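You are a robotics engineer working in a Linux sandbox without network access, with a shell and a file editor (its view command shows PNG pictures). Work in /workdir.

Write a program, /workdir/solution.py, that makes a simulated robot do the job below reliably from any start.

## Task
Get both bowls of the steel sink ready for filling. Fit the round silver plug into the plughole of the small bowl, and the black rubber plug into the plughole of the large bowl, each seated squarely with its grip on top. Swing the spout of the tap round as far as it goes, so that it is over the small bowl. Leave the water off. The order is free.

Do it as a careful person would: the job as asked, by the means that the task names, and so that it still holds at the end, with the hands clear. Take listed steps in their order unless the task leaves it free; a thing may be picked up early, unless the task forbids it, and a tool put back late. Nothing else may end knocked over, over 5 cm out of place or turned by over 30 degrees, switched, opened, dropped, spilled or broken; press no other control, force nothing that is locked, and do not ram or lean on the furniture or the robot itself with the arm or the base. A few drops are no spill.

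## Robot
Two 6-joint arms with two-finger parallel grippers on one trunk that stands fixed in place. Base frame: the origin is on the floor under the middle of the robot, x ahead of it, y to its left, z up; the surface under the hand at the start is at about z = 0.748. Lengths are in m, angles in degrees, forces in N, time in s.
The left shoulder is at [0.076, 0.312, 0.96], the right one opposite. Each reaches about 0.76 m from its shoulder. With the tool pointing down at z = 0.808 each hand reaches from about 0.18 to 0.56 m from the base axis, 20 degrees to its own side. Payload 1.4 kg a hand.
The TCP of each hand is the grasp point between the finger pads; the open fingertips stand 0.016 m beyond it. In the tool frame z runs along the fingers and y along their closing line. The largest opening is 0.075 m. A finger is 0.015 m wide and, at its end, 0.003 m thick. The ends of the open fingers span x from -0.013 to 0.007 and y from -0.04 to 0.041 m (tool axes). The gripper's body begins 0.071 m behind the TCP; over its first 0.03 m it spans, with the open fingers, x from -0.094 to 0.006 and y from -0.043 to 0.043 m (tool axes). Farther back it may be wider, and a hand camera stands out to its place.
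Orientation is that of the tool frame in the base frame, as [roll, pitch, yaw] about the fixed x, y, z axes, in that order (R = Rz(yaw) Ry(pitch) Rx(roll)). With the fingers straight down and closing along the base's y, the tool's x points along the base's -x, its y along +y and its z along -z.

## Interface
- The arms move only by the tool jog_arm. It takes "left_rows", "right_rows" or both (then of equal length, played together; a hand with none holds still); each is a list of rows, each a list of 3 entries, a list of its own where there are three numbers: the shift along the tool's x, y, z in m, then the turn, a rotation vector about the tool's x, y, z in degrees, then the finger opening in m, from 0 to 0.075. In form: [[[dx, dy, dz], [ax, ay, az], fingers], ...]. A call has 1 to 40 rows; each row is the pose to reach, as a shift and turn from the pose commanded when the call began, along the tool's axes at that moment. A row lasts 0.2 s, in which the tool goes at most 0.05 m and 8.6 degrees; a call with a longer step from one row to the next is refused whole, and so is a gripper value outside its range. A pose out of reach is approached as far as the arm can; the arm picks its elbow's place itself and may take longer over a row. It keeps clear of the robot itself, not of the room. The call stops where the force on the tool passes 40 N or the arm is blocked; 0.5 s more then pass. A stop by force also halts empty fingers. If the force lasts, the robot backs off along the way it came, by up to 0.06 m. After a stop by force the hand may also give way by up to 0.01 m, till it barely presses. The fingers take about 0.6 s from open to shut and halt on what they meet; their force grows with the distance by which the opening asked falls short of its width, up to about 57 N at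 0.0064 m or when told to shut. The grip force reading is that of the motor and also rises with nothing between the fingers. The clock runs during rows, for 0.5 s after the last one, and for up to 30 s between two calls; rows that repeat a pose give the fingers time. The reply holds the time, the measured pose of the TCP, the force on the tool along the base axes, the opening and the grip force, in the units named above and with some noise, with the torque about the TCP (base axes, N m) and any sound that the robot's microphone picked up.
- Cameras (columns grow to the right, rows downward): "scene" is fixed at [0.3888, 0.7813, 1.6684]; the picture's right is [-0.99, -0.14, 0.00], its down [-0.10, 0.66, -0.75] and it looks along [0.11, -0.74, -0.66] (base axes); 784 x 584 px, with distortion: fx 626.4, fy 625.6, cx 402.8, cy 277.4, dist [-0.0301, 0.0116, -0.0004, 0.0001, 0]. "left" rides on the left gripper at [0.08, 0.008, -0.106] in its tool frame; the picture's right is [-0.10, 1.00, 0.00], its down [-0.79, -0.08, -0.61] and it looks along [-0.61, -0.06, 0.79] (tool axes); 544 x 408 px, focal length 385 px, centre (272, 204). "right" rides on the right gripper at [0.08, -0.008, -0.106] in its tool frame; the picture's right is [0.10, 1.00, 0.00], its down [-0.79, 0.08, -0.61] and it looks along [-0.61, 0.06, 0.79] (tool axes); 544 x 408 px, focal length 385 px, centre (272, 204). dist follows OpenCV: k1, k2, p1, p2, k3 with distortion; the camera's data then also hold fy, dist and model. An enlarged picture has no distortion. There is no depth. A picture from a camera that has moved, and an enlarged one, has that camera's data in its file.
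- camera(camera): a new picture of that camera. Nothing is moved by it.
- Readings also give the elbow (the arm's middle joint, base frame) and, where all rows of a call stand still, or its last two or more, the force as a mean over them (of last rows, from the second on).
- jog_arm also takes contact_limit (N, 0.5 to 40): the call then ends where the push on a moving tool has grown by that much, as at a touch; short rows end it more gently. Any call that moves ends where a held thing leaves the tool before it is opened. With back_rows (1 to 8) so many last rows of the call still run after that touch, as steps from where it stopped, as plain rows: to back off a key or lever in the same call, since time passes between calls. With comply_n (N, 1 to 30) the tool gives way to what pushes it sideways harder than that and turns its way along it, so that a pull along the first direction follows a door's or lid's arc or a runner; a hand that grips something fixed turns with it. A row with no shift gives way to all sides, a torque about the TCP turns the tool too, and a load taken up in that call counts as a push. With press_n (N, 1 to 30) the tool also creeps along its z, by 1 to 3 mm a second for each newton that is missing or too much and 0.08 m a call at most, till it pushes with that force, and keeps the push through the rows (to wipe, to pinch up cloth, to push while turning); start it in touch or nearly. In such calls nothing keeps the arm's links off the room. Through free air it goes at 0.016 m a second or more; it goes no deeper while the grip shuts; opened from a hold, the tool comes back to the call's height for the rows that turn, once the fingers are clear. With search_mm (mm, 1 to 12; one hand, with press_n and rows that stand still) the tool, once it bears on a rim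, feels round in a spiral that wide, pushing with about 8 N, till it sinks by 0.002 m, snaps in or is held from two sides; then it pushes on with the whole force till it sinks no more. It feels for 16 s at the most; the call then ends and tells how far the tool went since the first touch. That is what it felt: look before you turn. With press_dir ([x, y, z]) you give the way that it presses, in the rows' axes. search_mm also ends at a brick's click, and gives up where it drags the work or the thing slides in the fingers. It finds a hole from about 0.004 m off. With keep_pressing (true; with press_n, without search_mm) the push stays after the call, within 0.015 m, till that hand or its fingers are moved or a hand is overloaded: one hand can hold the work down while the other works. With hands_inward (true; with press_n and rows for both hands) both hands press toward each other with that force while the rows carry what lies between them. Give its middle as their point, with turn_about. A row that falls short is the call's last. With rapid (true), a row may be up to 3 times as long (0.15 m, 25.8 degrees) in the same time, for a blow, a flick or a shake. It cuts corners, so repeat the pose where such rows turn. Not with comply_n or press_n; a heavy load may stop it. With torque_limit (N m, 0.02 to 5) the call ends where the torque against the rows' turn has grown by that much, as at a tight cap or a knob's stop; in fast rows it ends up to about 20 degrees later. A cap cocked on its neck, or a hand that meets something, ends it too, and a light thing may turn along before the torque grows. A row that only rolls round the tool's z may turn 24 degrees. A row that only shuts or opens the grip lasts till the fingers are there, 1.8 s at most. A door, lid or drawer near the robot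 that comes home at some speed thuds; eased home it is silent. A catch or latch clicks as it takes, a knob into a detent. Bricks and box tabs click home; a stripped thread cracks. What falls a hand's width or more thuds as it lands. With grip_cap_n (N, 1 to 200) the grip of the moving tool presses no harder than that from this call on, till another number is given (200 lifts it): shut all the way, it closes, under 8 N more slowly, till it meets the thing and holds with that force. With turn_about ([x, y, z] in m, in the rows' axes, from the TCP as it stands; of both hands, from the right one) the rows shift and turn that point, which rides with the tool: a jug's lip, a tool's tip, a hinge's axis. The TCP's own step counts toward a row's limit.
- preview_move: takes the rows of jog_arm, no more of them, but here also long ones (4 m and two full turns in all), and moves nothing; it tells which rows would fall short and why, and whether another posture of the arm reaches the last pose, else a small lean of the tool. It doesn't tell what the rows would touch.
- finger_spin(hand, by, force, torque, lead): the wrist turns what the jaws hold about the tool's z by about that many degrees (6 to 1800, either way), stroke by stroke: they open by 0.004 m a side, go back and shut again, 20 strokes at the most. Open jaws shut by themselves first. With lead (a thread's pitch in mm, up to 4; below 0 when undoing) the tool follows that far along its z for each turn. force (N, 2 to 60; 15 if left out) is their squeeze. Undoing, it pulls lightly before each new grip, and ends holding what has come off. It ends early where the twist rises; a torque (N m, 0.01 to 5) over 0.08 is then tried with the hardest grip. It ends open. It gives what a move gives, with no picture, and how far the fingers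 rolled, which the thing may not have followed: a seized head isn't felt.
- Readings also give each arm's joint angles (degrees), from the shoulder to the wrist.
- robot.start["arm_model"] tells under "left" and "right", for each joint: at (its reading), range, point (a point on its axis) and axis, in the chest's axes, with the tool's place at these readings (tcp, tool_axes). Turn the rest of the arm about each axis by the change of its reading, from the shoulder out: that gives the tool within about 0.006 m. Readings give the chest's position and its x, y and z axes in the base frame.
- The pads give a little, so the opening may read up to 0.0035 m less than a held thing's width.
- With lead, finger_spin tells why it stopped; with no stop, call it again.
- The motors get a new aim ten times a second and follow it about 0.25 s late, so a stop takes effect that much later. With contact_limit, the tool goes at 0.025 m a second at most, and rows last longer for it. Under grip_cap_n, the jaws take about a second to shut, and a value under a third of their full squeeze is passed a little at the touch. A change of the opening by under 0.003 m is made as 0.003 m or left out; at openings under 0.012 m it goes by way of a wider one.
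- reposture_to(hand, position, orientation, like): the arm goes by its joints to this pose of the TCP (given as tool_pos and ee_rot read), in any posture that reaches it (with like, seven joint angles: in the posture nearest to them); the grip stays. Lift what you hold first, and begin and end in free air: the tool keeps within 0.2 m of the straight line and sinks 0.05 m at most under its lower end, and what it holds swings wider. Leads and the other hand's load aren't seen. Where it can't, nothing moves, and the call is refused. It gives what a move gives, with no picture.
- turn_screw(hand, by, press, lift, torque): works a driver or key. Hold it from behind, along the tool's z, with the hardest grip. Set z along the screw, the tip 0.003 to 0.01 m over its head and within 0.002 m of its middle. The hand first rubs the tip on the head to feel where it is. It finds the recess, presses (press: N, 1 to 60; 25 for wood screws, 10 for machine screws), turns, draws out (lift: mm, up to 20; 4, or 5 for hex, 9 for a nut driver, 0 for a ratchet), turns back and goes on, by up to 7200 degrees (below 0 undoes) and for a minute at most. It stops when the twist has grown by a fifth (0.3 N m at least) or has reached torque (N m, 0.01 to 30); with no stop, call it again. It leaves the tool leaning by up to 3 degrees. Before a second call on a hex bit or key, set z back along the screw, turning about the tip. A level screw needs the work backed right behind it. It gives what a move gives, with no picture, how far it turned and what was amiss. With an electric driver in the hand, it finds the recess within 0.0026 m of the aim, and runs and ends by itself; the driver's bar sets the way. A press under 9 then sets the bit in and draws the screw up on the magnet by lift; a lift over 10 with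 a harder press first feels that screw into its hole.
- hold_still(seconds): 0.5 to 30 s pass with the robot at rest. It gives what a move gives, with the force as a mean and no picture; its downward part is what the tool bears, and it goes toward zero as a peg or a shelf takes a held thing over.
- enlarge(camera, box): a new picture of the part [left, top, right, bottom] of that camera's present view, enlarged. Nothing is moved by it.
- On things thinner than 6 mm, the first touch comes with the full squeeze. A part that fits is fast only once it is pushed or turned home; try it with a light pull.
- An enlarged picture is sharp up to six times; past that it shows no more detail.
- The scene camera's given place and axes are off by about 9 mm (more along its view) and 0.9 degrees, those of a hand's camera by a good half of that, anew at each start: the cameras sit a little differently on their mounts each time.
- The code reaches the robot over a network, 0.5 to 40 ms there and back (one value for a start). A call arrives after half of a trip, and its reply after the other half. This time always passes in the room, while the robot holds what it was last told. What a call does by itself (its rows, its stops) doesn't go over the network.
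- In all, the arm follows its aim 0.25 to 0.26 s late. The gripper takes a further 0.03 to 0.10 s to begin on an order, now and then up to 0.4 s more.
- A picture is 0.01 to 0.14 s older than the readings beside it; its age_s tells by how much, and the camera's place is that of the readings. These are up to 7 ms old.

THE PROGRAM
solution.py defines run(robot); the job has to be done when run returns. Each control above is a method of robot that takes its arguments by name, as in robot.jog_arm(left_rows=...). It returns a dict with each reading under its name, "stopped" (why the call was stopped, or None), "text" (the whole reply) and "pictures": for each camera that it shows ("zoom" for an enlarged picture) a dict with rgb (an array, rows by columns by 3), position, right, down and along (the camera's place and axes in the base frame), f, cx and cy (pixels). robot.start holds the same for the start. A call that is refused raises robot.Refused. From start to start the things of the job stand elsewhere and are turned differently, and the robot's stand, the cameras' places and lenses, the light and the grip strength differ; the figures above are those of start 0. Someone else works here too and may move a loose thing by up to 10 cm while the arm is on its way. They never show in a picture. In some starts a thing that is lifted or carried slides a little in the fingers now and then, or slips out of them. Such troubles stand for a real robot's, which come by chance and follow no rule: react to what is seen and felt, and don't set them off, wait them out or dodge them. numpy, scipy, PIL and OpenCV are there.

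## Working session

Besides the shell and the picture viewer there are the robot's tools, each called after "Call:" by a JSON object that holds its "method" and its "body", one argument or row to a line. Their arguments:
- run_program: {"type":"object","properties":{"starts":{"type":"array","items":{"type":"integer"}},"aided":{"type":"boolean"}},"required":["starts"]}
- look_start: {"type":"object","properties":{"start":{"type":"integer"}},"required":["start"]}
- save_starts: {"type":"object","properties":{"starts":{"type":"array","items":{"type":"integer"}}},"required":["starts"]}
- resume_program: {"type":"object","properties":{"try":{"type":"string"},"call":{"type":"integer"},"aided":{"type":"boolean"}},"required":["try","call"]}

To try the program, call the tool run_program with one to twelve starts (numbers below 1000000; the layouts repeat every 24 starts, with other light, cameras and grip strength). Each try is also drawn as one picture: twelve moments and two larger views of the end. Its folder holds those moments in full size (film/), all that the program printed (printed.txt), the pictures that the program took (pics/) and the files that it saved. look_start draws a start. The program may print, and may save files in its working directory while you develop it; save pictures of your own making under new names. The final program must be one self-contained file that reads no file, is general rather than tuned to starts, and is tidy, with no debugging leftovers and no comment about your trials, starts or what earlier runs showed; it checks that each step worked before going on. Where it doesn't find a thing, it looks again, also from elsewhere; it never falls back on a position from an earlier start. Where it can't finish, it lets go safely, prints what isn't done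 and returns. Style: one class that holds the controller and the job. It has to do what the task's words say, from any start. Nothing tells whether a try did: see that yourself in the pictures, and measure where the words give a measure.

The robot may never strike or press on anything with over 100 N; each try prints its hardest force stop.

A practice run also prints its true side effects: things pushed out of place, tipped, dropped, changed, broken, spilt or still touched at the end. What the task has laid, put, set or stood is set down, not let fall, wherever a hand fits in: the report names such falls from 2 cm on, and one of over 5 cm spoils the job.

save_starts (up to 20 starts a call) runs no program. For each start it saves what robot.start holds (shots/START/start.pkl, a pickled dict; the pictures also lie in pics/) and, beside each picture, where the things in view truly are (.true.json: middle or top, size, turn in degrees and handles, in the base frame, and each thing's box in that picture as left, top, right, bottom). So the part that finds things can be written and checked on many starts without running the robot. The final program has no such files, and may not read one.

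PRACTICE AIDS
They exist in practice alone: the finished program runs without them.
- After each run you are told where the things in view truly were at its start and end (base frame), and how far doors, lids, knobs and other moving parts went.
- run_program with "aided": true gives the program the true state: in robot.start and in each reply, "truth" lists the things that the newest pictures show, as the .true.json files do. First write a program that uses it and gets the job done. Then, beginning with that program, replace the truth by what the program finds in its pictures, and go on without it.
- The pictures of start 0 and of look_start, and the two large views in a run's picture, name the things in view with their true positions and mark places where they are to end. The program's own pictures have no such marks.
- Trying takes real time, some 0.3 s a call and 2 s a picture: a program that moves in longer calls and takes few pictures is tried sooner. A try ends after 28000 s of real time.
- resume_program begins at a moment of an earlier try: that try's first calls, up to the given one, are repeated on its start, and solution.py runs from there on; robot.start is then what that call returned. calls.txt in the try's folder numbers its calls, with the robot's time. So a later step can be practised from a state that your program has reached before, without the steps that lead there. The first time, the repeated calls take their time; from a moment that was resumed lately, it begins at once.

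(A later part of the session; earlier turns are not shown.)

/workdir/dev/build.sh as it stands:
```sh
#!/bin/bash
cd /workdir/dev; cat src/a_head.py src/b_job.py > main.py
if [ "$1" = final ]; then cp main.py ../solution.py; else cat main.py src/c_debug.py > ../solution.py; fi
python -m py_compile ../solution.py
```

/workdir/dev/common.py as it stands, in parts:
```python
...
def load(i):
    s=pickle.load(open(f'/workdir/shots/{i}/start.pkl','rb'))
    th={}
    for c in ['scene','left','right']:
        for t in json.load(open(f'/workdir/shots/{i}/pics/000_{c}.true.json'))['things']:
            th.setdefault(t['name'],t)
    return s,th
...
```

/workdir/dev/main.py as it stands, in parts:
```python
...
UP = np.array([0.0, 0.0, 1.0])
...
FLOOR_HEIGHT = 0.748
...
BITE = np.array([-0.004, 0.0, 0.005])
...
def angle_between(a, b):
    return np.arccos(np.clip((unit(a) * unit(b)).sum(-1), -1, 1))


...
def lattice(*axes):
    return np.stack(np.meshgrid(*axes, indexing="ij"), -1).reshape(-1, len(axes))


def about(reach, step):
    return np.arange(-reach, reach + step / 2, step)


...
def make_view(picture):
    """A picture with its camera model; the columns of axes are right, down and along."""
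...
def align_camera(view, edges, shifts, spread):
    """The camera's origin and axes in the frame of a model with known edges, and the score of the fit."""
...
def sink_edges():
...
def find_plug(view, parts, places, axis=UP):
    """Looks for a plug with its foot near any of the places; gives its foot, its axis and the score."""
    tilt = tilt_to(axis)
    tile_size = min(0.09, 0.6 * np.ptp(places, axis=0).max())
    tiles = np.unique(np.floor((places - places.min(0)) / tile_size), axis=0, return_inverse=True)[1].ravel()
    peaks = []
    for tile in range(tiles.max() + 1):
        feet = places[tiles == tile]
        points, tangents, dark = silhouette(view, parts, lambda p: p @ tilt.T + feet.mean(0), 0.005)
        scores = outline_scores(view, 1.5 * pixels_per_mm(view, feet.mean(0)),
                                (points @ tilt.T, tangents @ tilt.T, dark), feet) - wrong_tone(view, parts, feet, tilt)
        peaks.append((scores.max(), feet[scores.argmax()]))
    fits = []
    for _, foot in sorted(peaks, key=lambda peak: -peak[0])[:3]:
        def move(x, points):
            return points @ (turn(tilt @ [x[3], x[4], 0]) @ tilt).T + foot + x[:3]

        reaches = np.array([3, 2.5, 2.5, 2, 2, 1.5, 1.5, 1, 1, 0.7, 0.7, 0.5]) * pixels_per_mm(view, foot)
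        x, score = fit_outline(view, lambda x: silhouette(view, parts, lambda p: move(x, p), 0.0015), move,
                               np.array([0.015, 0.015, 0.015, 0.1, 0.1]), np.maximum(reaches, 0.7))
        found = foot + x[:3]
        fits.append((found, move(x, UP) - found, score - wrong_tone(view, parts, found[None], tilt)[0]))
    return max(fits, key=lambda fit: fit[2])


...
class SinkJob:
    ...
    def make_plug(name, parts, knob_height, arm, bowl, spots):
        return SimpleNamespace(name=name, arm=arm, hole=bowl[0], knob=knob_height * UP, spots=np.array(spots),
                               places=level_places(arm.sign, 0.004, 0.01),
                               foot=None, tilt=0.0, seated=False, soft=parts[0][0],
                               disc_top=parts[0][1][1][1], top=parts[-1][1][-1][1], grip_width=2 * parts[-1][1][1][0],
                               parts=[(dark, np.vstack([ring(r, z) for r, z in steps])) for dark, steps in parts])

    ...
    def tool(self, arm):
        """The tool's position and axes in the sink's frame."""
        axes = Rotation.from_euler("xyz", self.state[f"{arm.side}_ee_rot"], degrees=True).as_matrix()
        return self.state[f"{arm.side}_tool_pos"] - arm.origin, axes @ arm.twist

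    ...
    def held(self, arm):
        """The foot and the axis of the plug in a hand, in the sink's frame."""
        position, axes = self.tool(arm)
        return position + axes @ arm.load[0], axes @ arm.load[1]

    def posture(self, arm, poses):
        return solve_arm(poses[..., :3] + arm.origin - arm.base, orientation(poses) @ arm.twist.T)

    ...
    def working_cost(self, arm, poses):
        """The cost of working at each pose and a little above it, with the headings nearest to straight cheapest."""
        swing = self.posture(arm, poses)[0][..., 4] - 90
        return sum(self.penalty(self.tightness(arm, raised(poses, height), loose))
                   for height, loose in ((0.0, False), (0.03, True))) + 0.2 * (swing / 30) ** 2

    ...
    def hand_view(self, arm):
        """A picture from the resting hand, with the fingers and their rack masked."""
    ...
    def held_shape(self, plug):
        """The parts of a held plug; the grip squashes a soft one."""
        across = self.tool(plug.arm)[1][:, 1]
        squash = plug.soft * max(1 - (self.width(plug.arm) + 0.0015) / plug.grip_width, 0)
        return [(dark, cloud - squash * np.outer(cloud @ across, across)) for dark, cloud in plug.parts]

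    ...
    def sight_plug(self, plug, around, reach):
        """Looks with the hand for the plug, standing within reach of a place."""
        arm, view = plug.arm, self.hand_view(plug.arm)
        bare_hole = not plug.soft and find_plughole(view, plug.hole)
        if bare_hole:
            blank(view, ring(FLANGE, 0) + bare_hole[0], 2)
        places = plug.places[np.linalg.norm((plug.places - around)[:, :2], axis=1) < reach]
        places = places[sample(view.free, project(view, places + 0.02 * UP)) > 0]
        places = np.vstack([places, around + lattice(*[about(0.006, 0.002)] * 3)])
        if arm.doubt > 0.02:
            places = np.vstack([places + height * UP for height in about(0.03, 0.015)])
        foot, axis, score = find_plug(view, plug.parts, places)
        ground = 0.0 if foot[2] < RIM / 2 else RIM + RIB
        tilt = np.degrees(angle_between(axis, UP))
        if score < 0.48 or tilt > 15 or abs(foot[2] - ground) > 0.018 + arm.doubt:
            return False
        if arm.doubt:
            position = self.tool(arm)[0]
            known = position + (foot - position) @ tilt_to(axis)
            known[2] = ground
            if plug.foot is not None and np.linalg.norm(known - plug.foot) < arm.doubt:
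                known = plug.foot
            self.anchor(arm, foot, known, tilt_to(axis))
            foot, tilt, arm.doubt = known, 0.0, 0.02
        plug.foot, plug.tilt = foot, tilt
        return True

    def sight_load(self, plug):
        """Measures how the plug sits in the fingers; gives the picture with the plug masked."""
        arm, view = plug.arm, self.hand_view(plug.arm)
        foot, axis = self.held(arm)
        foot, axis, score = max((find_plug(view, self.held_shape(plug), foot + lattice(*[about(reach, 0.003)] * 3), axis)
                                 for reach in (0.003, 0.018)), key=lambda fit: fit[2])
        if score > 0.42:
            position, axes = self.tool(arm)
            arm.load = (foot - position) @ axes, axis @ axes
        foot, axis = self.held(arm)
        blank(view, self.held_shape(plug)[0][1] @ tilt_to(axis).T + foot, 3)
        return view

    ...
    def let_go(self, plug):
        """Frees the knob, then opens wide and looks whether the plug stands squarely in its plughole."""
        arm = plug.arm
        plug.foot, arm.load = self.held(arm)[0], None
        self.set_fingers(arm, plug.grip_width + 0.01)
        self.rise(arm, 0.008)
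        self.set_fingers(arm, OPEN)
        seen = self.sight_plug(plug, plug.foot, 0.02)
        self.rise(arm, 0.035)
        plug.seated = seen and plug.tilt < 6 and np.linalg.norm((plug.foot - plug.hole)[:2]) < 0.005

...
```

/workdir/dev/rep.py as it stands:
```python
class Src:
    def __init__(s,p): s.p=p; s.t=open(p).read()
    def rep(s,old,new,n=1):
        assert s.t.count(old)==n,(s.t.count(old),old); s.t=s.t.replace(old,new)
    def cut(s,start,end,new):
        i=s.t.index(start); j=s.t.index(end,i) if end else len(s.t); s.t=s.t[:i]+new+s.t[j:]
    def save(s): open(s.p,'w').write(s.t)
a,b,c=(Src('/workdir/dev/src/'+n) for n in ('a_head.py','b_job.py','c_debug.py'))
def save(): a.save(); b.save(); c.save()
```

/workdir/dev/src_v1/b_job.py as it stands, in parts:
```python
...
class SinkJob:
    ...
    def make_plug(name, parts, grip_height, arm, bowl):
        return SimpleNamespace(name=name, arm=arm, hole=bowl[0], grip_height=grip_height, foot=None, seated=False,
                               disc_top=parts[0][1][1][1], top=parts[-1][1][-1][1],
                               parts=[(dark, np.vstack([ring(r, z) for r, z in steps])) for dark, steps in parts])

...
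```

```bash
cd /workdir/dev; cat > e.py <<'EOF'
from rep import *
a.rep("    return max(fits, key=lambda fit: fit[2])\n","    return max(fits, key=lambda fit: fit[2] - 20 * np.linalg.norm(places - fit[0], axis=1).min())\n")
b.cut("    def sight_load","        foot, axis = self.held(arm)\n        blank",'''    def sight_load(self, plug):
        """Measures how the plug sits in the fingers; gives the picture with the plug masked."""
        arm, view = plug.arm, self.hand_view(plug.arm)
        (position, axes), axis = self.tool(arm), self.held(arm)[1]
        knobs = position + (BITE + lattice(about(0.009, 0.002), [0.0], about(0.009, 0.002))) @ axes.T
        foot, axis, score = find_plug(view, self.held_shape(plug), knobs - plug.knob[2] * axis, axis)
        if score > 0.42 and np.linalg.norm(foot + plug.knob[2] * axis - knobs.mean(0)) < 0.016:
            arm.load = (foot - position) @ axes, axis @ axes
''')
b.rep("foot=None, tilt=0.0, seated","foot=None, seated")
b.rep('''        tilt = np.degrees(angle_between(axis, UP))
        if score < 0.48 or tilt > 15 or abs''','''        if score < 0.48 or angle_between(axis, UP) > np.radians(15) or abs''')
b.rep('''            foot, tilt, arm.doubt = known, 0.0, 0.02
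        plug.foot, plug.tilt = foot, tilt
''','''            foot, arm.doubt = known, 0.02
        plug.foot = foot
''')
b.rep("seen and plug.tilt < 6 and np","seen and np")
b.rep('''        swing = self.posture(arm, poses)[0][..., 4] - 90
''','''        wrist_turn = np.linalg.norm(self.posture(arm, poses)[0][..., 4:] - [90, 0], axis=-1)
''')
b.rep("+ 0.2 * (swing / 30) ** 2","+ (wrist_turn / 80) ** 2")
save()
EOF
python e.py; ./build.sh; cat common.py; cat > t_sink.py <<'EOF'
import main as M; from main import *; from common import load
import sys,glob,time
S=sorted(int(p.split('/')[-2]) for p in glob.glob('../shots/*/start.pkl'))
if len(sys.argv)>1: S=[s for s in S if s>=int(sys.argv[1]) and s<=int(sys.argv[2])]
for s in S:
    st,th=load(s); o=np.array(th['large bowl plughole']['top']) if 'large bowl plughole' in th else np.array(load(s%24)[1]['large bowl plughole']['top'])
    v=make_view(st['pictures']['scene']); t=time.time()
    shifts = lattice(np.arange(0.45, 0.8, 0.006), np.arange(-0.6, 0.05, 0.006), [FLOOR_HEIGHT])
    org,ax,sc=align_camera(v,sink_edges(),shifts,[.015,.017])
    print(s,f'{sc:.2f}',((v.origin-org-o)*1e3).round(),Rotation.from_matrix(ax@v.axes.T).as_rotvec(degrees=True).round(1),f'{time.time()-t:.1f}s')
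EOF
python t_sink.py
```

```text
import pickle, json, numpy as np, cv2
def load(i):
    s=pickle.load(open(f'/workdir/shots/{i}/start.pkl','rb'))
    th={}
    for c in ['scene','left','right']:
        for t in json.load(open(f'/workdir/shots/{i}/pics/000_{c}.true.json'))['things']:
            th.setdefault(t['name'],t)
    return s,th
def project(p,P):
    P=np.asarray(P,float)
    d=P-np.asarray(p['position'])
    z=d@np.asarray(p['along']); x=d@np.asarray(p['right'])/z; y=d@np.asarray(p['down'])/z
    if 'dist' in p:
        k1,k2,p1,p2,k3=p['dist']; r2=x*x+y*y
        g=1+k1*r2+k2*r2*r2+k3*r2**3
        x,y=x*g+2*p1*x*y+p2*(r2+2*x*x), y*g+p1*(r2+2*y*y)+2*p2*x*y
    return np.stack([p['f']*x+p['cx'],p.get('fy',p['f'])*y+p['cy']],-1)
def ray(p,uv):
    uv=np.asarray(uv,float)
    x=(uv[...,0]-p['cx'])/p['f']; y=(uv[...,1]-p['cy'])/p.get('fy',p['f'])
    if 'dist' in p:
        k1,k2,p1,p2,k3=p['dist']; x0,y0=x,y
        for _ in range(6):
            r2=x*x+y*y; g=1+k1*r2+k2*r2*r2+k3*r2**3
            x,y=(x0-2*p1*x*y-p2*(r2+2*x*x))/g,(y0-p1*(r2+2*y*y)-2*p2*x*y)/g
    return x[...,None]*np.asarray(p['right'])+y[...,None]*np.asarray(p['down'])+np.asarray(p['along'])
def hit(p,uv,z):
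    r=ray(p,uv); o=np.asarray(p['position'])
    return o+r*((z-o[2])/r[...,2])[...,None]
def rectify(p,org,z,xr,yr,res):
    xs=np.arange(xr[1],xr[0],-res); ys=np.arange(yr[1],yr[0],-res)
    X,Y=np.meshgrid(xs,ys,indexing='ij')
    uv=project(p,np.stack([X+org[0],Y+org[1],np.full_like(X,z)],-1)).astype(np.float32)
    return cv2.remap(p['rgb'],uv[...,0],uv[...,1],cv2.INTER_CUBIC)
def grid(im,xr,yr,res,step=0.05):
    im=im.copy()
    for x in np.arange(np.ceil(xr[0]/step)*step,xr[1],step):
        r=int(round((xr[1]-x)/res)); cv2.putText(im,f'{x:.2f}',(0,r),0,0.4,(255,255,0),1)
        for y in np.arange(np.ceil(yr[0]/step)*step,yr[1],step):
            c=int(round((yr[1]-y)/res)); cv2.drawMarker(im,(c,r),(0,255,0),cv2.MARKER_CROSS,5)
    for y in np.arange(np.ceil(yr[0]/step)*step,yr[1],step):
        c=int(round((yr[1]-y)/res)); cv2.putText(im,f'{y:.2f}',(c-14,12),0,0.35,(255,255,0),1)
    return im
def save(path,im): cv2.imwrite(path,np.ascontiguousarray(im[...,::-1]) if im.ndim==3 else im)
0 0.77 [ -8.  -6. -11.] [-0.7  0.6  1.3] 0.9s
1 0.80 [-9.  1.  3.] [-0.   0.1 -0.3] 0.8s
2 0.60 [-2.  9.  2.] [-0.5 -0.4 -0.3] 0.8s
3 0.85 [15. -4.  4.] [-0.3 -0.9  0.1] 0.9s
4 0.80 [21. -2.  3.] [ 0.8 -0.1  0.3] 0.8s
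5 0.79 [17. -1.  9.] [ 0.4 -0.4  0.1] 0.8s
6 0.67 [-7. -4.  3.] [-0.4  0.6  0.2] 0.7s
7 0.79 [  8. -19. -16.] [ 0.5 -0.9 -0.2] 0.9s
8 0.76 [-23. -14.  -2.] [-0.3  0.2  0.2] 0.8s
9 0.81 [-13.   1.  -6.] [-0.8  0.6 -0.1] 0.8s
10 0.78 [18. 11. 10.] [-0.3 -0.1  0.5] 0.8s
11 0.86 [  1.  -1. -11.] [-0.1 -0.9 -0.1] 0.8s
12 0.75 [  9.  -6. -14.] [ 0.9 -0.5  0.5] 0.8s
13 0.85 [19.  0.  5.] [ 0.1 -1.   0.4] 0.8s
14 0.62 [14. 11.  0.] [0.1 0.3 0.7] 0.8s
15 0.81 [14.  1.  9.] [ 0.2 -0.   0.6] 0.8s
16 0.76 [-4. -3. -5.] [0.1 0.8 0.5] 0.8s
17 0.86 [ 12. -15. -24.] [ 0.2 -0.5  0. ] 0.7s
18 0.76 [ 12. -11. -15.] [ 0.3 -0.8 -0.5] 0.8s
19 0.80 [-12.  12.   9.] [-0.5  0.4  0.1] 0.8s
20 0.72 [ -3.   7. -11.] [ 0.6 -0.5 -0. ] 0.8s
21 0.62 [-8. -1.  6.] [ 0.7 -0.2 -0.2] 0.8s
22 0.71 [  2. -14.  -7.] [ 0.5  0.2 -0.4] 0.8s
23 0.77 [-3.  6. 10.] [-0.  -0.2  0.3] 0.8s
24 0.64 [-15. -14.   4.] [0.4 0.3 0.4] 0.9s
25 0.47 [-26.  83.   9.] [0.5 0.1 0.1] 0.8s
100 0.75 [-23.  -9.   4.] [-0.1  0.3  0.5] 0.7s
101 0.81 [ 5.  5. -8.] [ 0.4  0.1 -0.1] 0.9s
102 0.77 [-5. -6. -7.] [-0.2  0.7  0.1] 0.8s
103 0.78 [15.  4.  7.] [ 0.1  0.2 -0.3] 0.8s
104 0.70 [ 8.  2. -6.] [-0.   0.9  0.3] 0.8s
105 0.81 [10.  2. -9.] [ 0.8 -0.6 -0.4] 0.8s
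106 0.79 [9. 6. 2.] [-0.7  0.   1.1] 0.8s
107 0.77 [ 21. -18.   2.] [ 0.1 -0.4 -0.2] 0.8s
108 0.64 [23.  9.  2.] [-0.4 -0.5  0.8] 0.8s
109 0.64 [ 18. -10.  -0.] [-0.7  0.1  0.4] 0.8s
110 0.63 [ -6. -13.  -5.] [-0.   0.5  0.3] 0.8s
111 0.78 [19.  8. -5.] [ 0.6 -0.1 -0.2] 0.6s
112 0.72 [-19. -15.  -3.] [0.4 0.3 0. ] 0.8s
113 0.84 [10. -4. 13.] [-0.4 -0.4  0.3] 0.8s
114 0.76 [22.  7. 10.] [ 0.2 -0.1  0.7] 0.8s
115 0.81 [-18.   7.   1.] [ 0.  -0.4  0.1] 0.9s
116 0.80 [18. -2.  5.] [ 0.3 -0.3  0.1] 0.8s
117 0.72 [-9. -9.  4.] [-0.7  0.5  0.5] 0.9s
```

```bash
cd /workdir/dev; wc -l src/*; cat src/a_head.py
```

```text
  477 src/a_head.py
  654 src/b_job.py
   79 src/c_debug.py
 1210 total
"""Fits both plugs into their plugholes and swings the tap's spout over the small bowl.

The job is planned in the sink's frame: base axes, with the origin at the large bowl's plughole.
A pose is [x, y, z, heading, lean, bank] in metres and degrees; lean tips the fingers forward
from straight down. Things are found by laying the outlines of their shapes on the pictures.
"""
from types import SimpleNamespace

import cv2
import numpy as np
from scipy.ndimage import uniform_filter1d
from scipy.optimize import least_squares
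from scipy.spatial.transform import Rotation

UP = np.array([0.0, 0.0, 1.0])

# The sink. A bowl is (middle, half size at the rim, corner radius); its plughole is in the middle.
FLOOR_HEIGHT = 0.748
RIM = 0.155
RIB = 0.003
TAPER = 0.025
LARGE_BOWL = (np.array([0.0, 0.0, 0.0]), np.array([0.19, 0.206]), 0.09)
SMALL_BOWL = (np.array([-0.03, 0.405, 0.0]), np.array([0.16, 0.147]), 0.07)
SINK_SPAN = (-0.221, 0.289, -0.254, 0.954)
COUNTER_FRONT, BACK_WALL = -0.245, 0.35
BOTTLES_SIDE, BOTTLES_TOP = -0.30, 0.35
FLANGE, DOT_CIRCLE, DOT_RADIUS = 0.0394, 0.02, 0.0045

# Rods are (end, end, radius). The spout's are given from the tap's foot, with the spout along x.
TAP = np.array([0.207, 0.22, RIM])
FIXED_RODS = [(TAP, TAP + [0, 0, 0.11], 0.027),
              (TAP + [0, 0, 0.115], TAP + [-0.045, -0.089, 0.138], 0.014),
              ([0.04, 0.121, 0.005], [0.08, 0.121, 0.005], 0.022),
              ([0.08, 0.121, 0.015], [0.17, 0.121, 0.135], 0.012)]
SPOUT_RODS = [([0.024, 0, 0.032], [0.186, 0, 0.16], 0.008),
              ([0.186, 0, 0.16], [0.224, 0, 0.164], 0.008),
              ([0.224, 0, 0.142], [0.224, 0, 0.166], 0.012)]
SPOUT_RANGE = np.arange(128.0, 256)
NOZZLE = np.array([0.224, 0.0, 0.153])

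# A plug is a stack of turned parts, each (is dark, [(radius, height), ...]).
SILVER_PARTS = [(False, [(0.0334, 0.0), (0.034, 0.004)]),
                (False, [(0.034, 0.0042), (0.005, 0.008)]),
                (False, [(0.006, 0.0085), (0.0045, 0.0174)]),
                (False, [(0.0047, 0.017), (0.0098, 0.0196), (0.009, 0.025), (0.0065, 0.027)])]
BLACK_PARTS = [(True, [(0.0339, 0.0), (0.0352, 0.011), (0.012, 0.022)]),
               (False, [(0.0129, 0.0246), (0.0154, 0.0259), (0.0132, 0.0265)]),
               (True, [(0.0073, 0.026), (0.0117, 0.05), (0.0098, 0.056)])]

# Where to point the hand's camera in a search of each plug's side of the sink.
SILVER_SPOTS = [[-0.12, 0.65, RIM + RIB], [-0.12, 0.8, RIM + RIB], [0.03, 0.65, RIM + RIB], [0.03, 0.8, RIM + RIB],
                [0.05, 0.4, 0], [-0.03, 0.47, 0], [-0.03, 0.34, 0]]
BLACK_SPOTS = [[0.08, 0, 0], [0, -0.09, 0], [0, 0.09, 0], [-0.08, 0, 0]]

# The hand, in tool axes. A finger's y counts outward from its pad; balls are (x, y, z, radius).
# BITE is where a plug's knob lies between the pads.
FINGER_OUTLINE = np.array([[0.0048, 0.0193, -0.0376], [0.0049, 0.0078, -0.0106], [0.0051, 0.0028, 0.0164],
                           [0.0047, 0.0, 0.0156], [-0.0056, 0.0, 0.0157], [-0.0188, 0.0001, 0.0016],
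                           [-0.044, 0.002, -0.0251]])
FINGER_BALLS = np.array([[0.0, 0.002, 0.011, 0.006], [-0.009, 0.004, -0.008, 0.013], [-0.018, 0.008, -0.035, 0.022]])
BODY_BALLS = np.array([[x, y, -0.08, 0.028] for x in (-0.015, -0.073) for y in (-0.025, 0.025)]
                      + [[0.04, 0, -0.122, 0.015], [-0.044, 0, -0.12, 0.035], [-0.044, 0, -0.17, 0.035]])
CAMERA_BALL = np.array([0.09, 0.008, -0.118, 0.021])
RACK_ROW = 335
OPEN = 0.06
BITE = np.array([-0.004, 0.0, 0.005])

# The arm. LAG is how far friction keeps each joint behind its command, in degrees.
WRIST = np.array([-0.044, 0.0, -0.1666])
MOTOR_OUT, LINK_RADIUS = 0.068, 0.04
SHOULDER_OUT, UPPER_ARM, FOREARM, WRIST_LINK, ELBOW_ZERO = 0.02, 0.264, 0.2522, 0.074, 13.77
JOINT_RANGE = np.array([[-148, 148], [-88, 118], [2, 175], [-88, 88], [2, 178], [-118, 118]])
LAG = np.array([0.15, 0.85, 0.4, 0.3, 0.25, 0.15])

# Planning. Tightness is 0 with ROOM to spare and 1 at a touch or at the end of the arm's reach.
ROOM = 0.035
TOO_TIGHT = 0.8
HEADING_FAN = np.arange(-105, 106, 5)
POSE_SCALE = np.array([1, 1, 1, 0.003, 0.003, 0.003])


def turn(rotvec):
    return cv2.Rodrigues(np.asarray(rotvec, float))[0]


def unit(v):
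    return v / np.maximum(np.linalg.norm(v, axis=-1, keepdims=True), 1e-12)


def angle_between(a, b):
    return np.arccos(np.clip((unit(a) * unit(b)).sum(-1), -1, 1))


def tilt_to(axis):
    """The shortest rotation that takes the vertical to an axis."""
    return turn(unit(np.cross(UP, axis)) * angle_between(UP, axis))


def lattice(*axes):
    return np.stack(np.meshgrid(*axes, indexing="ij"), -1).reshape(-1, len(axes))


def about(reach, step):
    return np.arange(-reach, reach + step / 2, step)


def ring(radius, z, count=40):
    a = np.arange(count) * 2 * np.pi / count
    return np.column_stack([radius * np.cos(a), radius * np.sin(a), np.full(count, z)])


def rounded_box(x0, x1, y0, y1, radius):
    """The corners of a rounded rectangle at the height of the rim."""
    middles = [(x1 - radius, y1 - radius), (x0 + radius, y1 - radius),
               (x0 + radius, y0 + radius), (x1 - radius, y0 + radius)]
    return np.vstack([np.roll(ring(radius, RIM, 32), -8 * i, 0)[:9] + [x, y, 0] for i, (x, y) in enumerate(middles)])


def along_path(corners, step, closed=False):
    """Evenly spaced points and unit tangents along a polyline."""
    corners = np.vstack([corners, corners[:1]]) if closed else np.asarray(corners, float)
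    run = np.r_[0, np.cumsum(np.linalg.norm(np.diff(corners, axis=0), axis=1))]
    at = np.arange(step / 2, run[-1], step)
    leg = np.searchsorted(run, at) - 1
    tangents = unit(corners[leg + 1] - corners[leg])
    return corners[leg] + tangents * (at - run[leg])[:, None], tangents


def joined(pieces):
    return tuple(np.concatenate(column) for column in zip(*pieces))


def minimise(cost, mean, spread, rounds=14, count=160):
    """Cross-entropy search; cost takes a stack of candidates. Gives the best one and its cost."""
    random, best = np.random.default_rng(0), mean
    for _ in range(rounds):
        tries = np.concatenate([[best, mean], mean + spread * random.standard_normal((count,) + mean.shape)])
        costs = cost(tries)
        elite = tries[np.argsort(costs)[:count // 8]]
        best, spread, mean = elite[0], 0.3 * spread + 0.7 * np.sqrt(((elite - mean) ** 2).mean(0)), elite.mean(0)
    return best, costs.min()


def inside_bowl(points, bowl):
    """Level distance from a bowl's wall, positive inside."""
    middle, half, corner = bowl
    over = np.abs(points[..., :2] - middle[:2]) - (half - corner)
    outside = np.hypot(*np.moveaxis(np.maximum(over, 0), -1, 0)) + np.minimum(over.max(-1), 0)
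    return corner - outside - TAPER * np.clip(1 - points[..., 2] / RIM, 0, 1)


def wall_distance(points):
    """Distance from the counter, the bowls' walls and what stands around the sink."""
    x, y, z = np.moveaxis(points, -1, 0)
    gap = np.maximum(np.maximum(inside_bowl(points, LARGE_BOWL), inside_bowl(points, SMALL_BOWL)), COUNTER_FRONT - x)
    counter = np.where(z > RIM, np.hypot(np.maximum(gap, 0), z - RIM), np.maximum(gap, z - RIM))
    return np.minimum(np.minimum(counter, BACK_WALL - x), np.maximum(y - BOTTLES_SIDE, z - BOTTLES_TOP))


def rod_distance(points, rods):
    flat, nearest = points.reshape(-1, 3), np.inf
    for a, b, radius in rods:
        rel, way = flat - a, np.subtract(b, a)
        rel -= np.clip(rel @ way / (way @ way), 0, 1)[:, None] * way
        nearest = np.minimum(nearest, np.sqrt(np.einsum("ij,ij->i", rel, rel)) - radius)
    return nearest.reshape(points.shape[:-1])


def on_spout(points, heading):
    return np.asarray(points) @ turn(np.radians(heading) * UP).T + TAP


def level_places(side, step, margin):
    """A grid of the places on the left (1) or right (-1) of the tap that are level for a margin all round."""
    ys = np.arange(TAP[1], SINK_SPAN[2 + (side > 0)] - side * margin, side * step)
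    places = lattice(np.arange(SINK_SPAN[0] + margin, TAP[0] - 0.04, step), ys, [0.0])
    gap = np.maximum(inside_bowl(places, LARGE_BOWL), inside_bowl(places, SMALL_BOWL))
    return np.vstack([places[gap > margin], places[gap < -TAPER - margin] + (RIM + RIB) * UP])


def orientation(poses):
    angles = np.reshape(poses, (-1, 6))[:, [3, 5, 4]] * [1, 1, -1] + [0, 0, 180]
    return Rotation.from_euler("ZXY", angles, degrees=True).as_matrix().reshape(np.shape(poses)[:-1] + (3, 3))


def pose_of(position, axes):
    heading, bank, pitch = Rotation.from_matrix(axes).as_euler("ZXY", degrees=True)
    return np.r_[position, heading, -pitch % 360 - 180, bank]


def holding(place, point, angles):
    """Poses with the given angles that bring a point of the tool's frame to a place."""
    poses = np.concatenate([np.zeros_like(angles), angles], -1)
    poses[..., :3] = place - orientation(poses) @ point
    return poses


def raised(poses, height):
    return poses + np.array([0, 0, height, 0, 0, 0])


def between(corners, step):
    """Poses along straight legs through the given ones, without the first."""
    counts = np.ceil(np.linalg.norm(np.diff(corners, axis=0) * POSE_SCALE, axis=1) / step + 1e-9).astype(int)
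    return np.vstack([np.linspace(a, b, n + 1)[1:] for a, b, n in zip(corners, corners[1:], counts)])


def solve_arm(position, axes):
    """Joint angles, stretch and points on the wrist and forearm for tool poses, all from the arm's first joint."""
    hub, z = position + axes @ WRIST, axes[..., 2]
    out = unit(hub * [1, 1, 0])
    pitch = np.arctan2((z * out).sum(-1), z[..., 2])[..., None] % (2 * np.pi)
    wrist = hub - WRIST_LINK * (np.sin(pitch) * out + np.cos(pitch) * UP)
    level = np.cos(pitch) * out - np.sin(pitch) * UP
    r, h = (wrist * out).sum(-1) - SHOULDER_OUT, wrist[..., 2]
    stretch = np.hypot(r, h)
    upper = np.arctan2(r, h) - np.arccos(np.clip(
        (stretch ** 2 + UPPER_ARM ** 2 - FOREARM ** 2) / (2 * stretch * UPPER_ARM), -1, 1))
    elbow_r, elbow_h = UPPER_ARM * np.sin(upper), UPPER_ARM * np.cos(upper)
    lower = np.arctan2(r - elbow_r, h - elbow_h) + np.radians(ELBOW_ZERO)
    swing = np.arccos(np.clip(-(z * np.cross(UP, out)).sum(-1), -1, 1))
    roll = np.arctan2((axes[..., 0] * np.cross(z, level)).sum(-1), (axes[..., 0] * level).sum(-1))
    joints = [np.arctan2(out[..., 1], out[..., 0]), upper, lower - upper, pitch[..., 0] - lower, swing, roll]
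    elbow = (SHOULDER_OUT + elbow_r)[..., None] * out + elbow_h[..., None] * UP
    links = [hub + 0.25 * (wrist - hub) - MOTOR_OUT * level] + [wrist + share * (elbow - wrist) for share in (0, 0.25, 0.5)]
    return np.degrees(np.stack(joints, -1)), stretch, np.stack(links, -2)


def place_tool(joints):
    """The tool's position and axes for joint angles; the inverse of solve_arm."""
    base, upper, elbow, wrist, swing, roll = np.radians(joints)
    angles = np.array([upper, upper + elbow - np.radians(ELBOW_ZERO), upper + elbow + wrist])
    links = np.array([UPPER_ARM, FOREARM, WRIST_LINK])
    hub = turn(base * UP) @ [SHOULDER_OUT + links @ np.sin(angles), 0, links @ np.cos(angles)]
    axes = turn(base * UP) @ Rotation.from_euler("YXZ", [angles[2], np.pi / 2 - swing, roll]).as_matrix()
    return hub - axes @ WRIST, axes


def make_view(picture):
    """A picture with its camera model; the columns of axes are right, down and along."""
    u, _, vt = np.linalg.svd(np.column_stack([picture["right"], picture["down"], picture["along"]]))
    rgb = np.asarray(picture["rgb"])
    return SimpleNamespace(
        origin=np.array(picture["position"], float), axes=u @ vt,
        focal=np.array([picture["f"], picture.get("fy", picture["f"])]),
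        centre=np.array([picture["cx"], picture["cy"]]) - 0.5, bend=picture.get("dist", (0, 0))[:2],
        log=np.log(rgb.astype(np.float32) + 10), free=np.ones(rgb.shape[:2], np.uint8), slopes={})


def project(view, points):
    local = (points - view.origin) @ view.axes
    xy = local[..., :2] / np.maximum(local[..., 2:], 1e-3)
    r2 = np.minimum(xy[..., :1] ** 2 + xy[..., 1:] ** 2, 1)
    return xy * (1 + view.bend[0] * r2 + view.bend[1] * r2 * r2) * view.focal + view.centre


def blank(view, points, margin):
    """Marks what a convex thing covers in a picture, and a margin of pixels round it, as not usable."""
    hull = cv2.convexHull(project(view, points).round().astype(np.int32))
    cv2.fillConvexPoly(view.free, hull, 0)
    cv2.polylines(view.free, [hull], True, 0, 2 * margin + 1)


def pixels_per_mm(view, point):
    return 0.001 * view.focal[0] / np.linalg.norm(point - view.origin)


def sample(image, uv):
    """An image's values at pixel positions of any shape; zero outside it."""
    flat = np.clip(uv.reshape(-1, 2), -9, 9999).astype(np.float32)
    values = cv2.remap(image, np.resize(flat, (len(flat) // 1024 + 1, 1024, 2)), None, cv2.INTER_LINEAR)
    return values.reshape((-1,) + image.shape[2:])[:len(flat)].reshape(uv.shape[:-1] + image.shape[2:])


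def slopes(view, blur):
    """Two images: the brightness gradient with a usable flag, and the colour structure tensor."""
    blur = round(float(np.clip(blur, 0.8, 5)), 1)
    if blur not in view.slopes:
        smooth = cv2.GaussianBlur(view.log, (0, 0), blur)
        smooth += 0.5 * (smooth - smooth.mean(2, keepdims=True))
        gx, gy = (cv2.Sobel(smooth, cv2.CV_32F, a, 1 - a, scale=blur / 8) for a in (1, 0))
        usable = cv2.erode(view.free, np.ones((int(2 * blur) * 2 + 1,) * 2, np.uint8), borderValue=0)
        layers = [a.mean(2) * usable for a in (gx, gy, np.ones_like(gx), gx * gx - gy * gy, 2 * gx * gy, gx * gx + gy * gy)]
        view.slopes[blur] = np.dstack(layers[:3]), np.dstack(layers[3:])
    return view.slopes[blur]


def edge_normals(view, points, tangents):
    uv = project(view, points)
    way = unit(project(view, points + 1e-4 * tangents) - uv)
    return uv, np.stack([way[..., 1], -way[..., 0]], -1)


def edge_match(view, blur, uv, normals, dark):
    """For each outline point: how well an edge runs through it (-1 to 1), its strength, and if it is in sight."""
    (gx, gy, seen), (plus, cross, energy) = (np.moveaxis(sample(image, uv), -1, 0) for image in slopes(view, blur))
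    nx, ny, level = normals[..., 0], normals[..., 1], energy + 0.012 ** 2
    aligned = (plus * (nx * nx - ny * ny) + cross * 2 * nx * ny) / level
    outward = (gx * nx + gy * ny) / np.sqrt(level)
    return np.where(dark, outward * outward * outward, aligned), energy, seen


def outline_scores(view, blur, outline, shifts):
    """How well an outline lies on the picture's edges at each shift; a mostly hidden one scores low."""
    points, tangents, dark = outline
    scores = []
    for batch in np.array_split(shifts, len(shifts) // 1000 + 1):
        match, _, seen = edge_match(view, blur, *edge_normals(view, batch[:, None] + points, tangents), dark)
        scores.append(match.sum(1) / np.maximum(seen.sum(1), 0.5 * len(points) + 1))
    return np.concatenate(scores)


def fit_outline(view, outline, move, spread, reaches):
    """Pulls a model's outline onto the picture's edges; gives the parameters and the score.

    outline(x) gives the model's points, tangents and dark-inside flags, move(x, points) places them,
    spread holds the prior deviations of x about zero, and reaches the search widths in pixels."""
    def placed(x):
        points, tangents, dark = outline(x)
        return points, (move(x, points), move(x, points + tangents) - move(x, points), dark)

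    x = np.zeros(len(spread))
    for reach in reaches:
        points, (at, tangents, dark) = placed(x)
        uv, normals = edge_normals(view, at, tangents)
        steps = np.linspace(-2.5, 2.5, 21) * max(reach, 1)
        match, energy, seen = edge_match(view, 0.8 if reach < 2.5 else 1.5,
                                         uv[:, None] + steps[:, None] * normals[:, None], normals[:, None], dark[:, None])
        strength = energy ** 0.2 * np.maximum(match, 0)
        before, middle, after = strength[:, :-2], strength[:, 1:-1], strength[:, 2:]
        peaks = middle * (middle >= before) * (middle > after)
        best = np.arange(len(uv)), (peaks * np.exp(-0.5 * (steps[1:-1] / reach) ** 2)).argmax(1)
        vertex = 0.5 * (after - before)[best] / ((2 * middle - before - after)[best] + 1e-9)
        target = steps[1:-1][best[1]] + (steps[1] - steps[0]) * np.clip(vertex, -0.5, 0.5)
        trust = (peaks[best] > 0) * match[:, 1:-1][best] ** 2 * (seen.min(1) > 0.99)
        jacobian = np.stack([((project(view, move(x + 1e-5 * e, points)) - uv) * normals).sum(1) / 1e-5
                             for e in np.eye(len(x))], 1)
        step = np.zeros_like(x)
        for _ in range(4):
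            weight = trust / (1 + ((target - jacobian @ step) / (0.7 * reach)) ** 2) / (2 * reach) ** 2
            step = np.linalg.solve(jacobian.T @ (jacobian * weight[:, None]) + np.diag(spread ** -2.0),
                                   jacobian.T @ (weight * target) - x / spread ** 2)
        x = x + step
    return x, outline_scores(view, 1.0, placed(x)[1], np.zeros((1, 3)))[0]


def align_camera(view, edges, shifts, spread):
    """The camera's origin and axes in the frame of a model with known edges, and the score of the fit."""
    outline = edges + (np.zeros(len(edges[0]), bool),)
    shift = shifts[outline_scores(view, 2.0, outline, shifts).argmax()]
    x, score = fit_outline(view, lambda x: outline,
                           lambda x, p: (p + shift - view.origin) @ turn(x[3:]).T + view.origin + x[:3],
                           np.repeat(spread, 3), [4, 4, 3, 3, 2, 2, 1.5, 1.5, 1, 1])
    return view.origin - shift - x[:3] @ turn(x[3:]), turn(x[3:]).T @ view.axes, score


def silhouette(view, parts, place, step):
    """The visible outline of convex parts, each (is dark, points), of which later ones hide earlier ones."""
    hulls = []
    for _, cloud in parts:
        uv = project(view, place(cloud)).astype(np.float32)
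        order = cv2.convexHull(uv, returnPoints=False)[:, 0]
        hulls.append((cloud[order], uv[order]))
    pieces = []
    for i, (dark, _) in enumerate(parts):
        points, tangents = along_path(hulls[i][0], step, closed=True)
        uv, keep = project(view, place(points)), np.ones(len(points), bool)
        for _, other in hulls[i + 1:] + (hulls[:i] if dark else []):
            side, rel = np.roll(other, -1, 0) - other, uv[:, None] - other
            keep &= (side[:, 0] * rel[..., 1] - side[:, 1] * rel[..., 0]).min(1) < 0
        pieces.append((points[keep], tangents[keep], np.full(keep.sum(), dark)))
    return joined(pieces)


def sink_edges():
    pieces = [along_path(rounded_box(x - a, x + a, y - b, y + b, corner), 0.012, True)
              for (x, y, _), (a, b), corner in (LARGE_BOWL, SMALL_BOWL)]
    pieces.append(along_path(rounded_box(*SINK_SPAN, 0.1), 0.02, True))
    pieces += [along_path([[x, 0.58, RIM], [x, 0.88, RIM]], 0.04) for x in 0.209 - 0.038 * np.arange(11)]
    for middle, _, _ in (LARGE_BOWL, SMALL_BOWL):
        pieces += [along_path(ring(DOT_RADIUS, 0) + middle + dot, 0.005, True) for dot in ring(DOT_CIRCLE, 0, 12)[1::2]]
    return joined(pieces)


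def both_fingers(rows, opening):
    """Rows that start with x, y, z on a finger, for the two fingers at an opening."""
    side = np.arange(rows.shape[1]) == 1
    return [np.where(side, sign * (rows + opening / 2), rows) for sign in (1, -1)]


def wrong_tone(view, parts, feet, tilt):
    """For a bright plug: whether its disc at each of the feet would be much darker than the steel around it."""
    disc, around = (np.median(sample(view.log, project(view, feet[:, None] + ring(r, z, 12) @ tilt.T)).mean(-1), 1)
                    for r, z in ((0.026, 0.008), (0.05, 0.0)))
    return (around - disc > 0.6) & (not parts[0][0])


def find_plug(view, parts, places, axis=UP):
    """Looks for a plug with its foot near any of the places; gives its foot, its axis and the score."""
    tilt = tilt_to(axis)
    tile_size = min(0.09, 0.6 * np.ptp(places, axis=0).max())
    tiles = np.unique(np.floor((places - places.min(0)) / tile_size), axis=0, return_inverse=True)[1].ravel()
    peaks = []
    for tile in range(tiles.max() + 1):
        feet = places[tiles == tile]
        points, tangents, dark = silhouette(view, parts, lambda p: p @ tilt.T + feet.mean(0), 0.005)
        scores = outline_scores(view, 1.5 * pixels_per_mm(view, feet.mean(0)),
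                                (points @ tilt.T, tangents @ tilt.T, dark), feet) - wrong_tone(view, parts, feet, tilt)
        peaks.append((scores.max(), feet[scores.argmax()]))
    fits = []
    for _, foot in sorted(peaks, key=lambda peak: -peak[0])[:3]:
        def move(x, points):
            return points @ (turn(tilt @ [x[3], x[4], 0]) @ tilt).T + foot + x[:3]

        reaches = np.array([3, 2.5, 2.5, 2, 2, 1.5, 1.5, 1, 1, 0.7, 0.7, 0.5]) * pixels_per_mm(view, foot)
        x, score = fit_outline(view, lambda x: silhouette(view, parts, lambda p: move(x, p), 0.0015), move,
                               np.array([0.015, 0.015, 0.015, 0.1, 0.1]), np.maximum(reaches, 0.7))
        found = foot + x[:3]
        fits.append((found, move(x, UP) - found, score - wrong_tone(view, parts, found[None], tilt)[0]))
    return max(fits, key=lambda fit: fit[2] - 20 * np.linalg.norm(places - fit[0], axis=1).min())


def find_plughole(view, expected):
    """The place and axes of the plughole's ring of dark dots, or None if too few of them show."""
    size = 1000 * DOT_RADIUS * pixels_per_mm(view, expected)
    kernel = cv2.getStructuringElement(cv2.MORPH_ELLIPSE, (int(2 * size) * 2 + 1,) * 2)
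    dark = cv2.morphologyEx(cv2.GaussianBlur(view.log.mean(2), (0, 0), 1), cv2.MORPH_BLACKHAT, kernel) > 0.4
    _, labels, stats, middles = cv2.connectedComponentsWithStats(dark.astype(np.uint8))
    usable = cv2.erode(view.free, np.ones((3, 3), np.uint8), borderValue=0)
    area = stats[:, 4] / (np.pi * size ** 2)
    whole = np.bincount(labels[usable == 0], minlength=len(area)) == 0
    blobs = middles[whole & (area > 0.3) & (area < 2.4) & (stats[:, 2:4].max(1) < 3.2 * size)]
    rays = np.column_stack([(blobs - view.centre) / view.focal, np.ones(len(blobs))]) @ view.axes.T
    spots = view.origin + rays * (expected[2] - view.origin[2]) / np.minimum(rays[:, 2:], -0.01)
    dots = ring(DOT_CIRCLE, 0, 12)[1::2]
    guesses = (spots[:, None] - dots).reshape(-1, 3)
    guesses = guesses[np.linalg.norm(guesses - expected, axis=1) < 0.1]
    if not len(guesses):
        return None
    misses = np.linalg.norm(guesses[:, None, None] + dots[:, None] - spots, axis=-1)
    best = np.minimum(misses.min(2), 0.009).sum(1).argmin()
    shown = misses[best].min(1) < 0.009
    seen = blobs[misses[best].argmin(1)]
    for used in [shown] + [shown & (np.arange(6) != left_out) for left_out in range(6)]:
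        if used.sum() >= 5:
            fit = least_squares(lambda x: np.r_[(project(view, dots @ turn(x[3:]).T + x[:3]) - seen)[used].ravel(), x[3:]],
                                np.r_[guesses[best], 0, 0, 0])
            if np.abs(fit.fun).max() < 0.8:
                return fit.x[:3], turn(fit.x[3:])
    return None


def trace_plughole(view, expected, reach):
    """The middle of a partly covered plughole near a place on the floor, by its flange and dots, and the score."""
    circles = [ring(FLANGE, 0)] + [ring(DOT_RADIUS, 0) + dot for dot in ring(DOT_CIRCLE, 0, 12)[1::2]]
    points, tangents = joined(along_path(circle[::-1], 0.002, True) for circle in circles)
    outline = points, tangents, np.linalg.norm(points, axis=1) < 0.03
    places = expected + lattice(about(reach, 0.001), about(reach, 0.001), [0.0, 0.002])
    size = pixels_per_mm(view, expected)
    place = places[outline_scores(view, 0.7 * size, outline, places).argmax()]
    shift, score = fit_outline(view, lambda x: outline, lambda x, p: p + place + x, np.array([0.01, 0.01, 0.002]),
                               np.array([1, 1, 0.7, 0.7, 0.5]) * size)
    return place + shift, score


def find_spout(view, slack):
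    """The heading at which the spout's outline fits best, and the score; nozzle and tube count alike."""
    parts = [(False, np.vstack([ring(radius, 0) @ tilt_to(np.subtract(b, a)).T + end for end in (a, b)]))
             for a, b, radius in SPOUT_RODS]
    shifts = lattice(about(slack, slack / 6), about(slack, slack / 6), [0.0]) @ view.axes.T
    scores = []
    for heading in SPOUT_RANGE:
        points, tangents, dark = silhouette(view, parts, lambda p: on_spout(p, heading), 0.002)
        thin = (points[:, 0] > 0.17) | (np.arange(len(points)) % 4 == 0)
        outline = on_spout(points[thin], heading), on_spout(tangents[thin], heading) - TAP, dark[thin]
        scores.append(outline_scores(view, pixels_per_mm(view, TAP), outline, shifts).max())
    return SPOUT_RANGE[np.argmax(scores)], max(scores)
```

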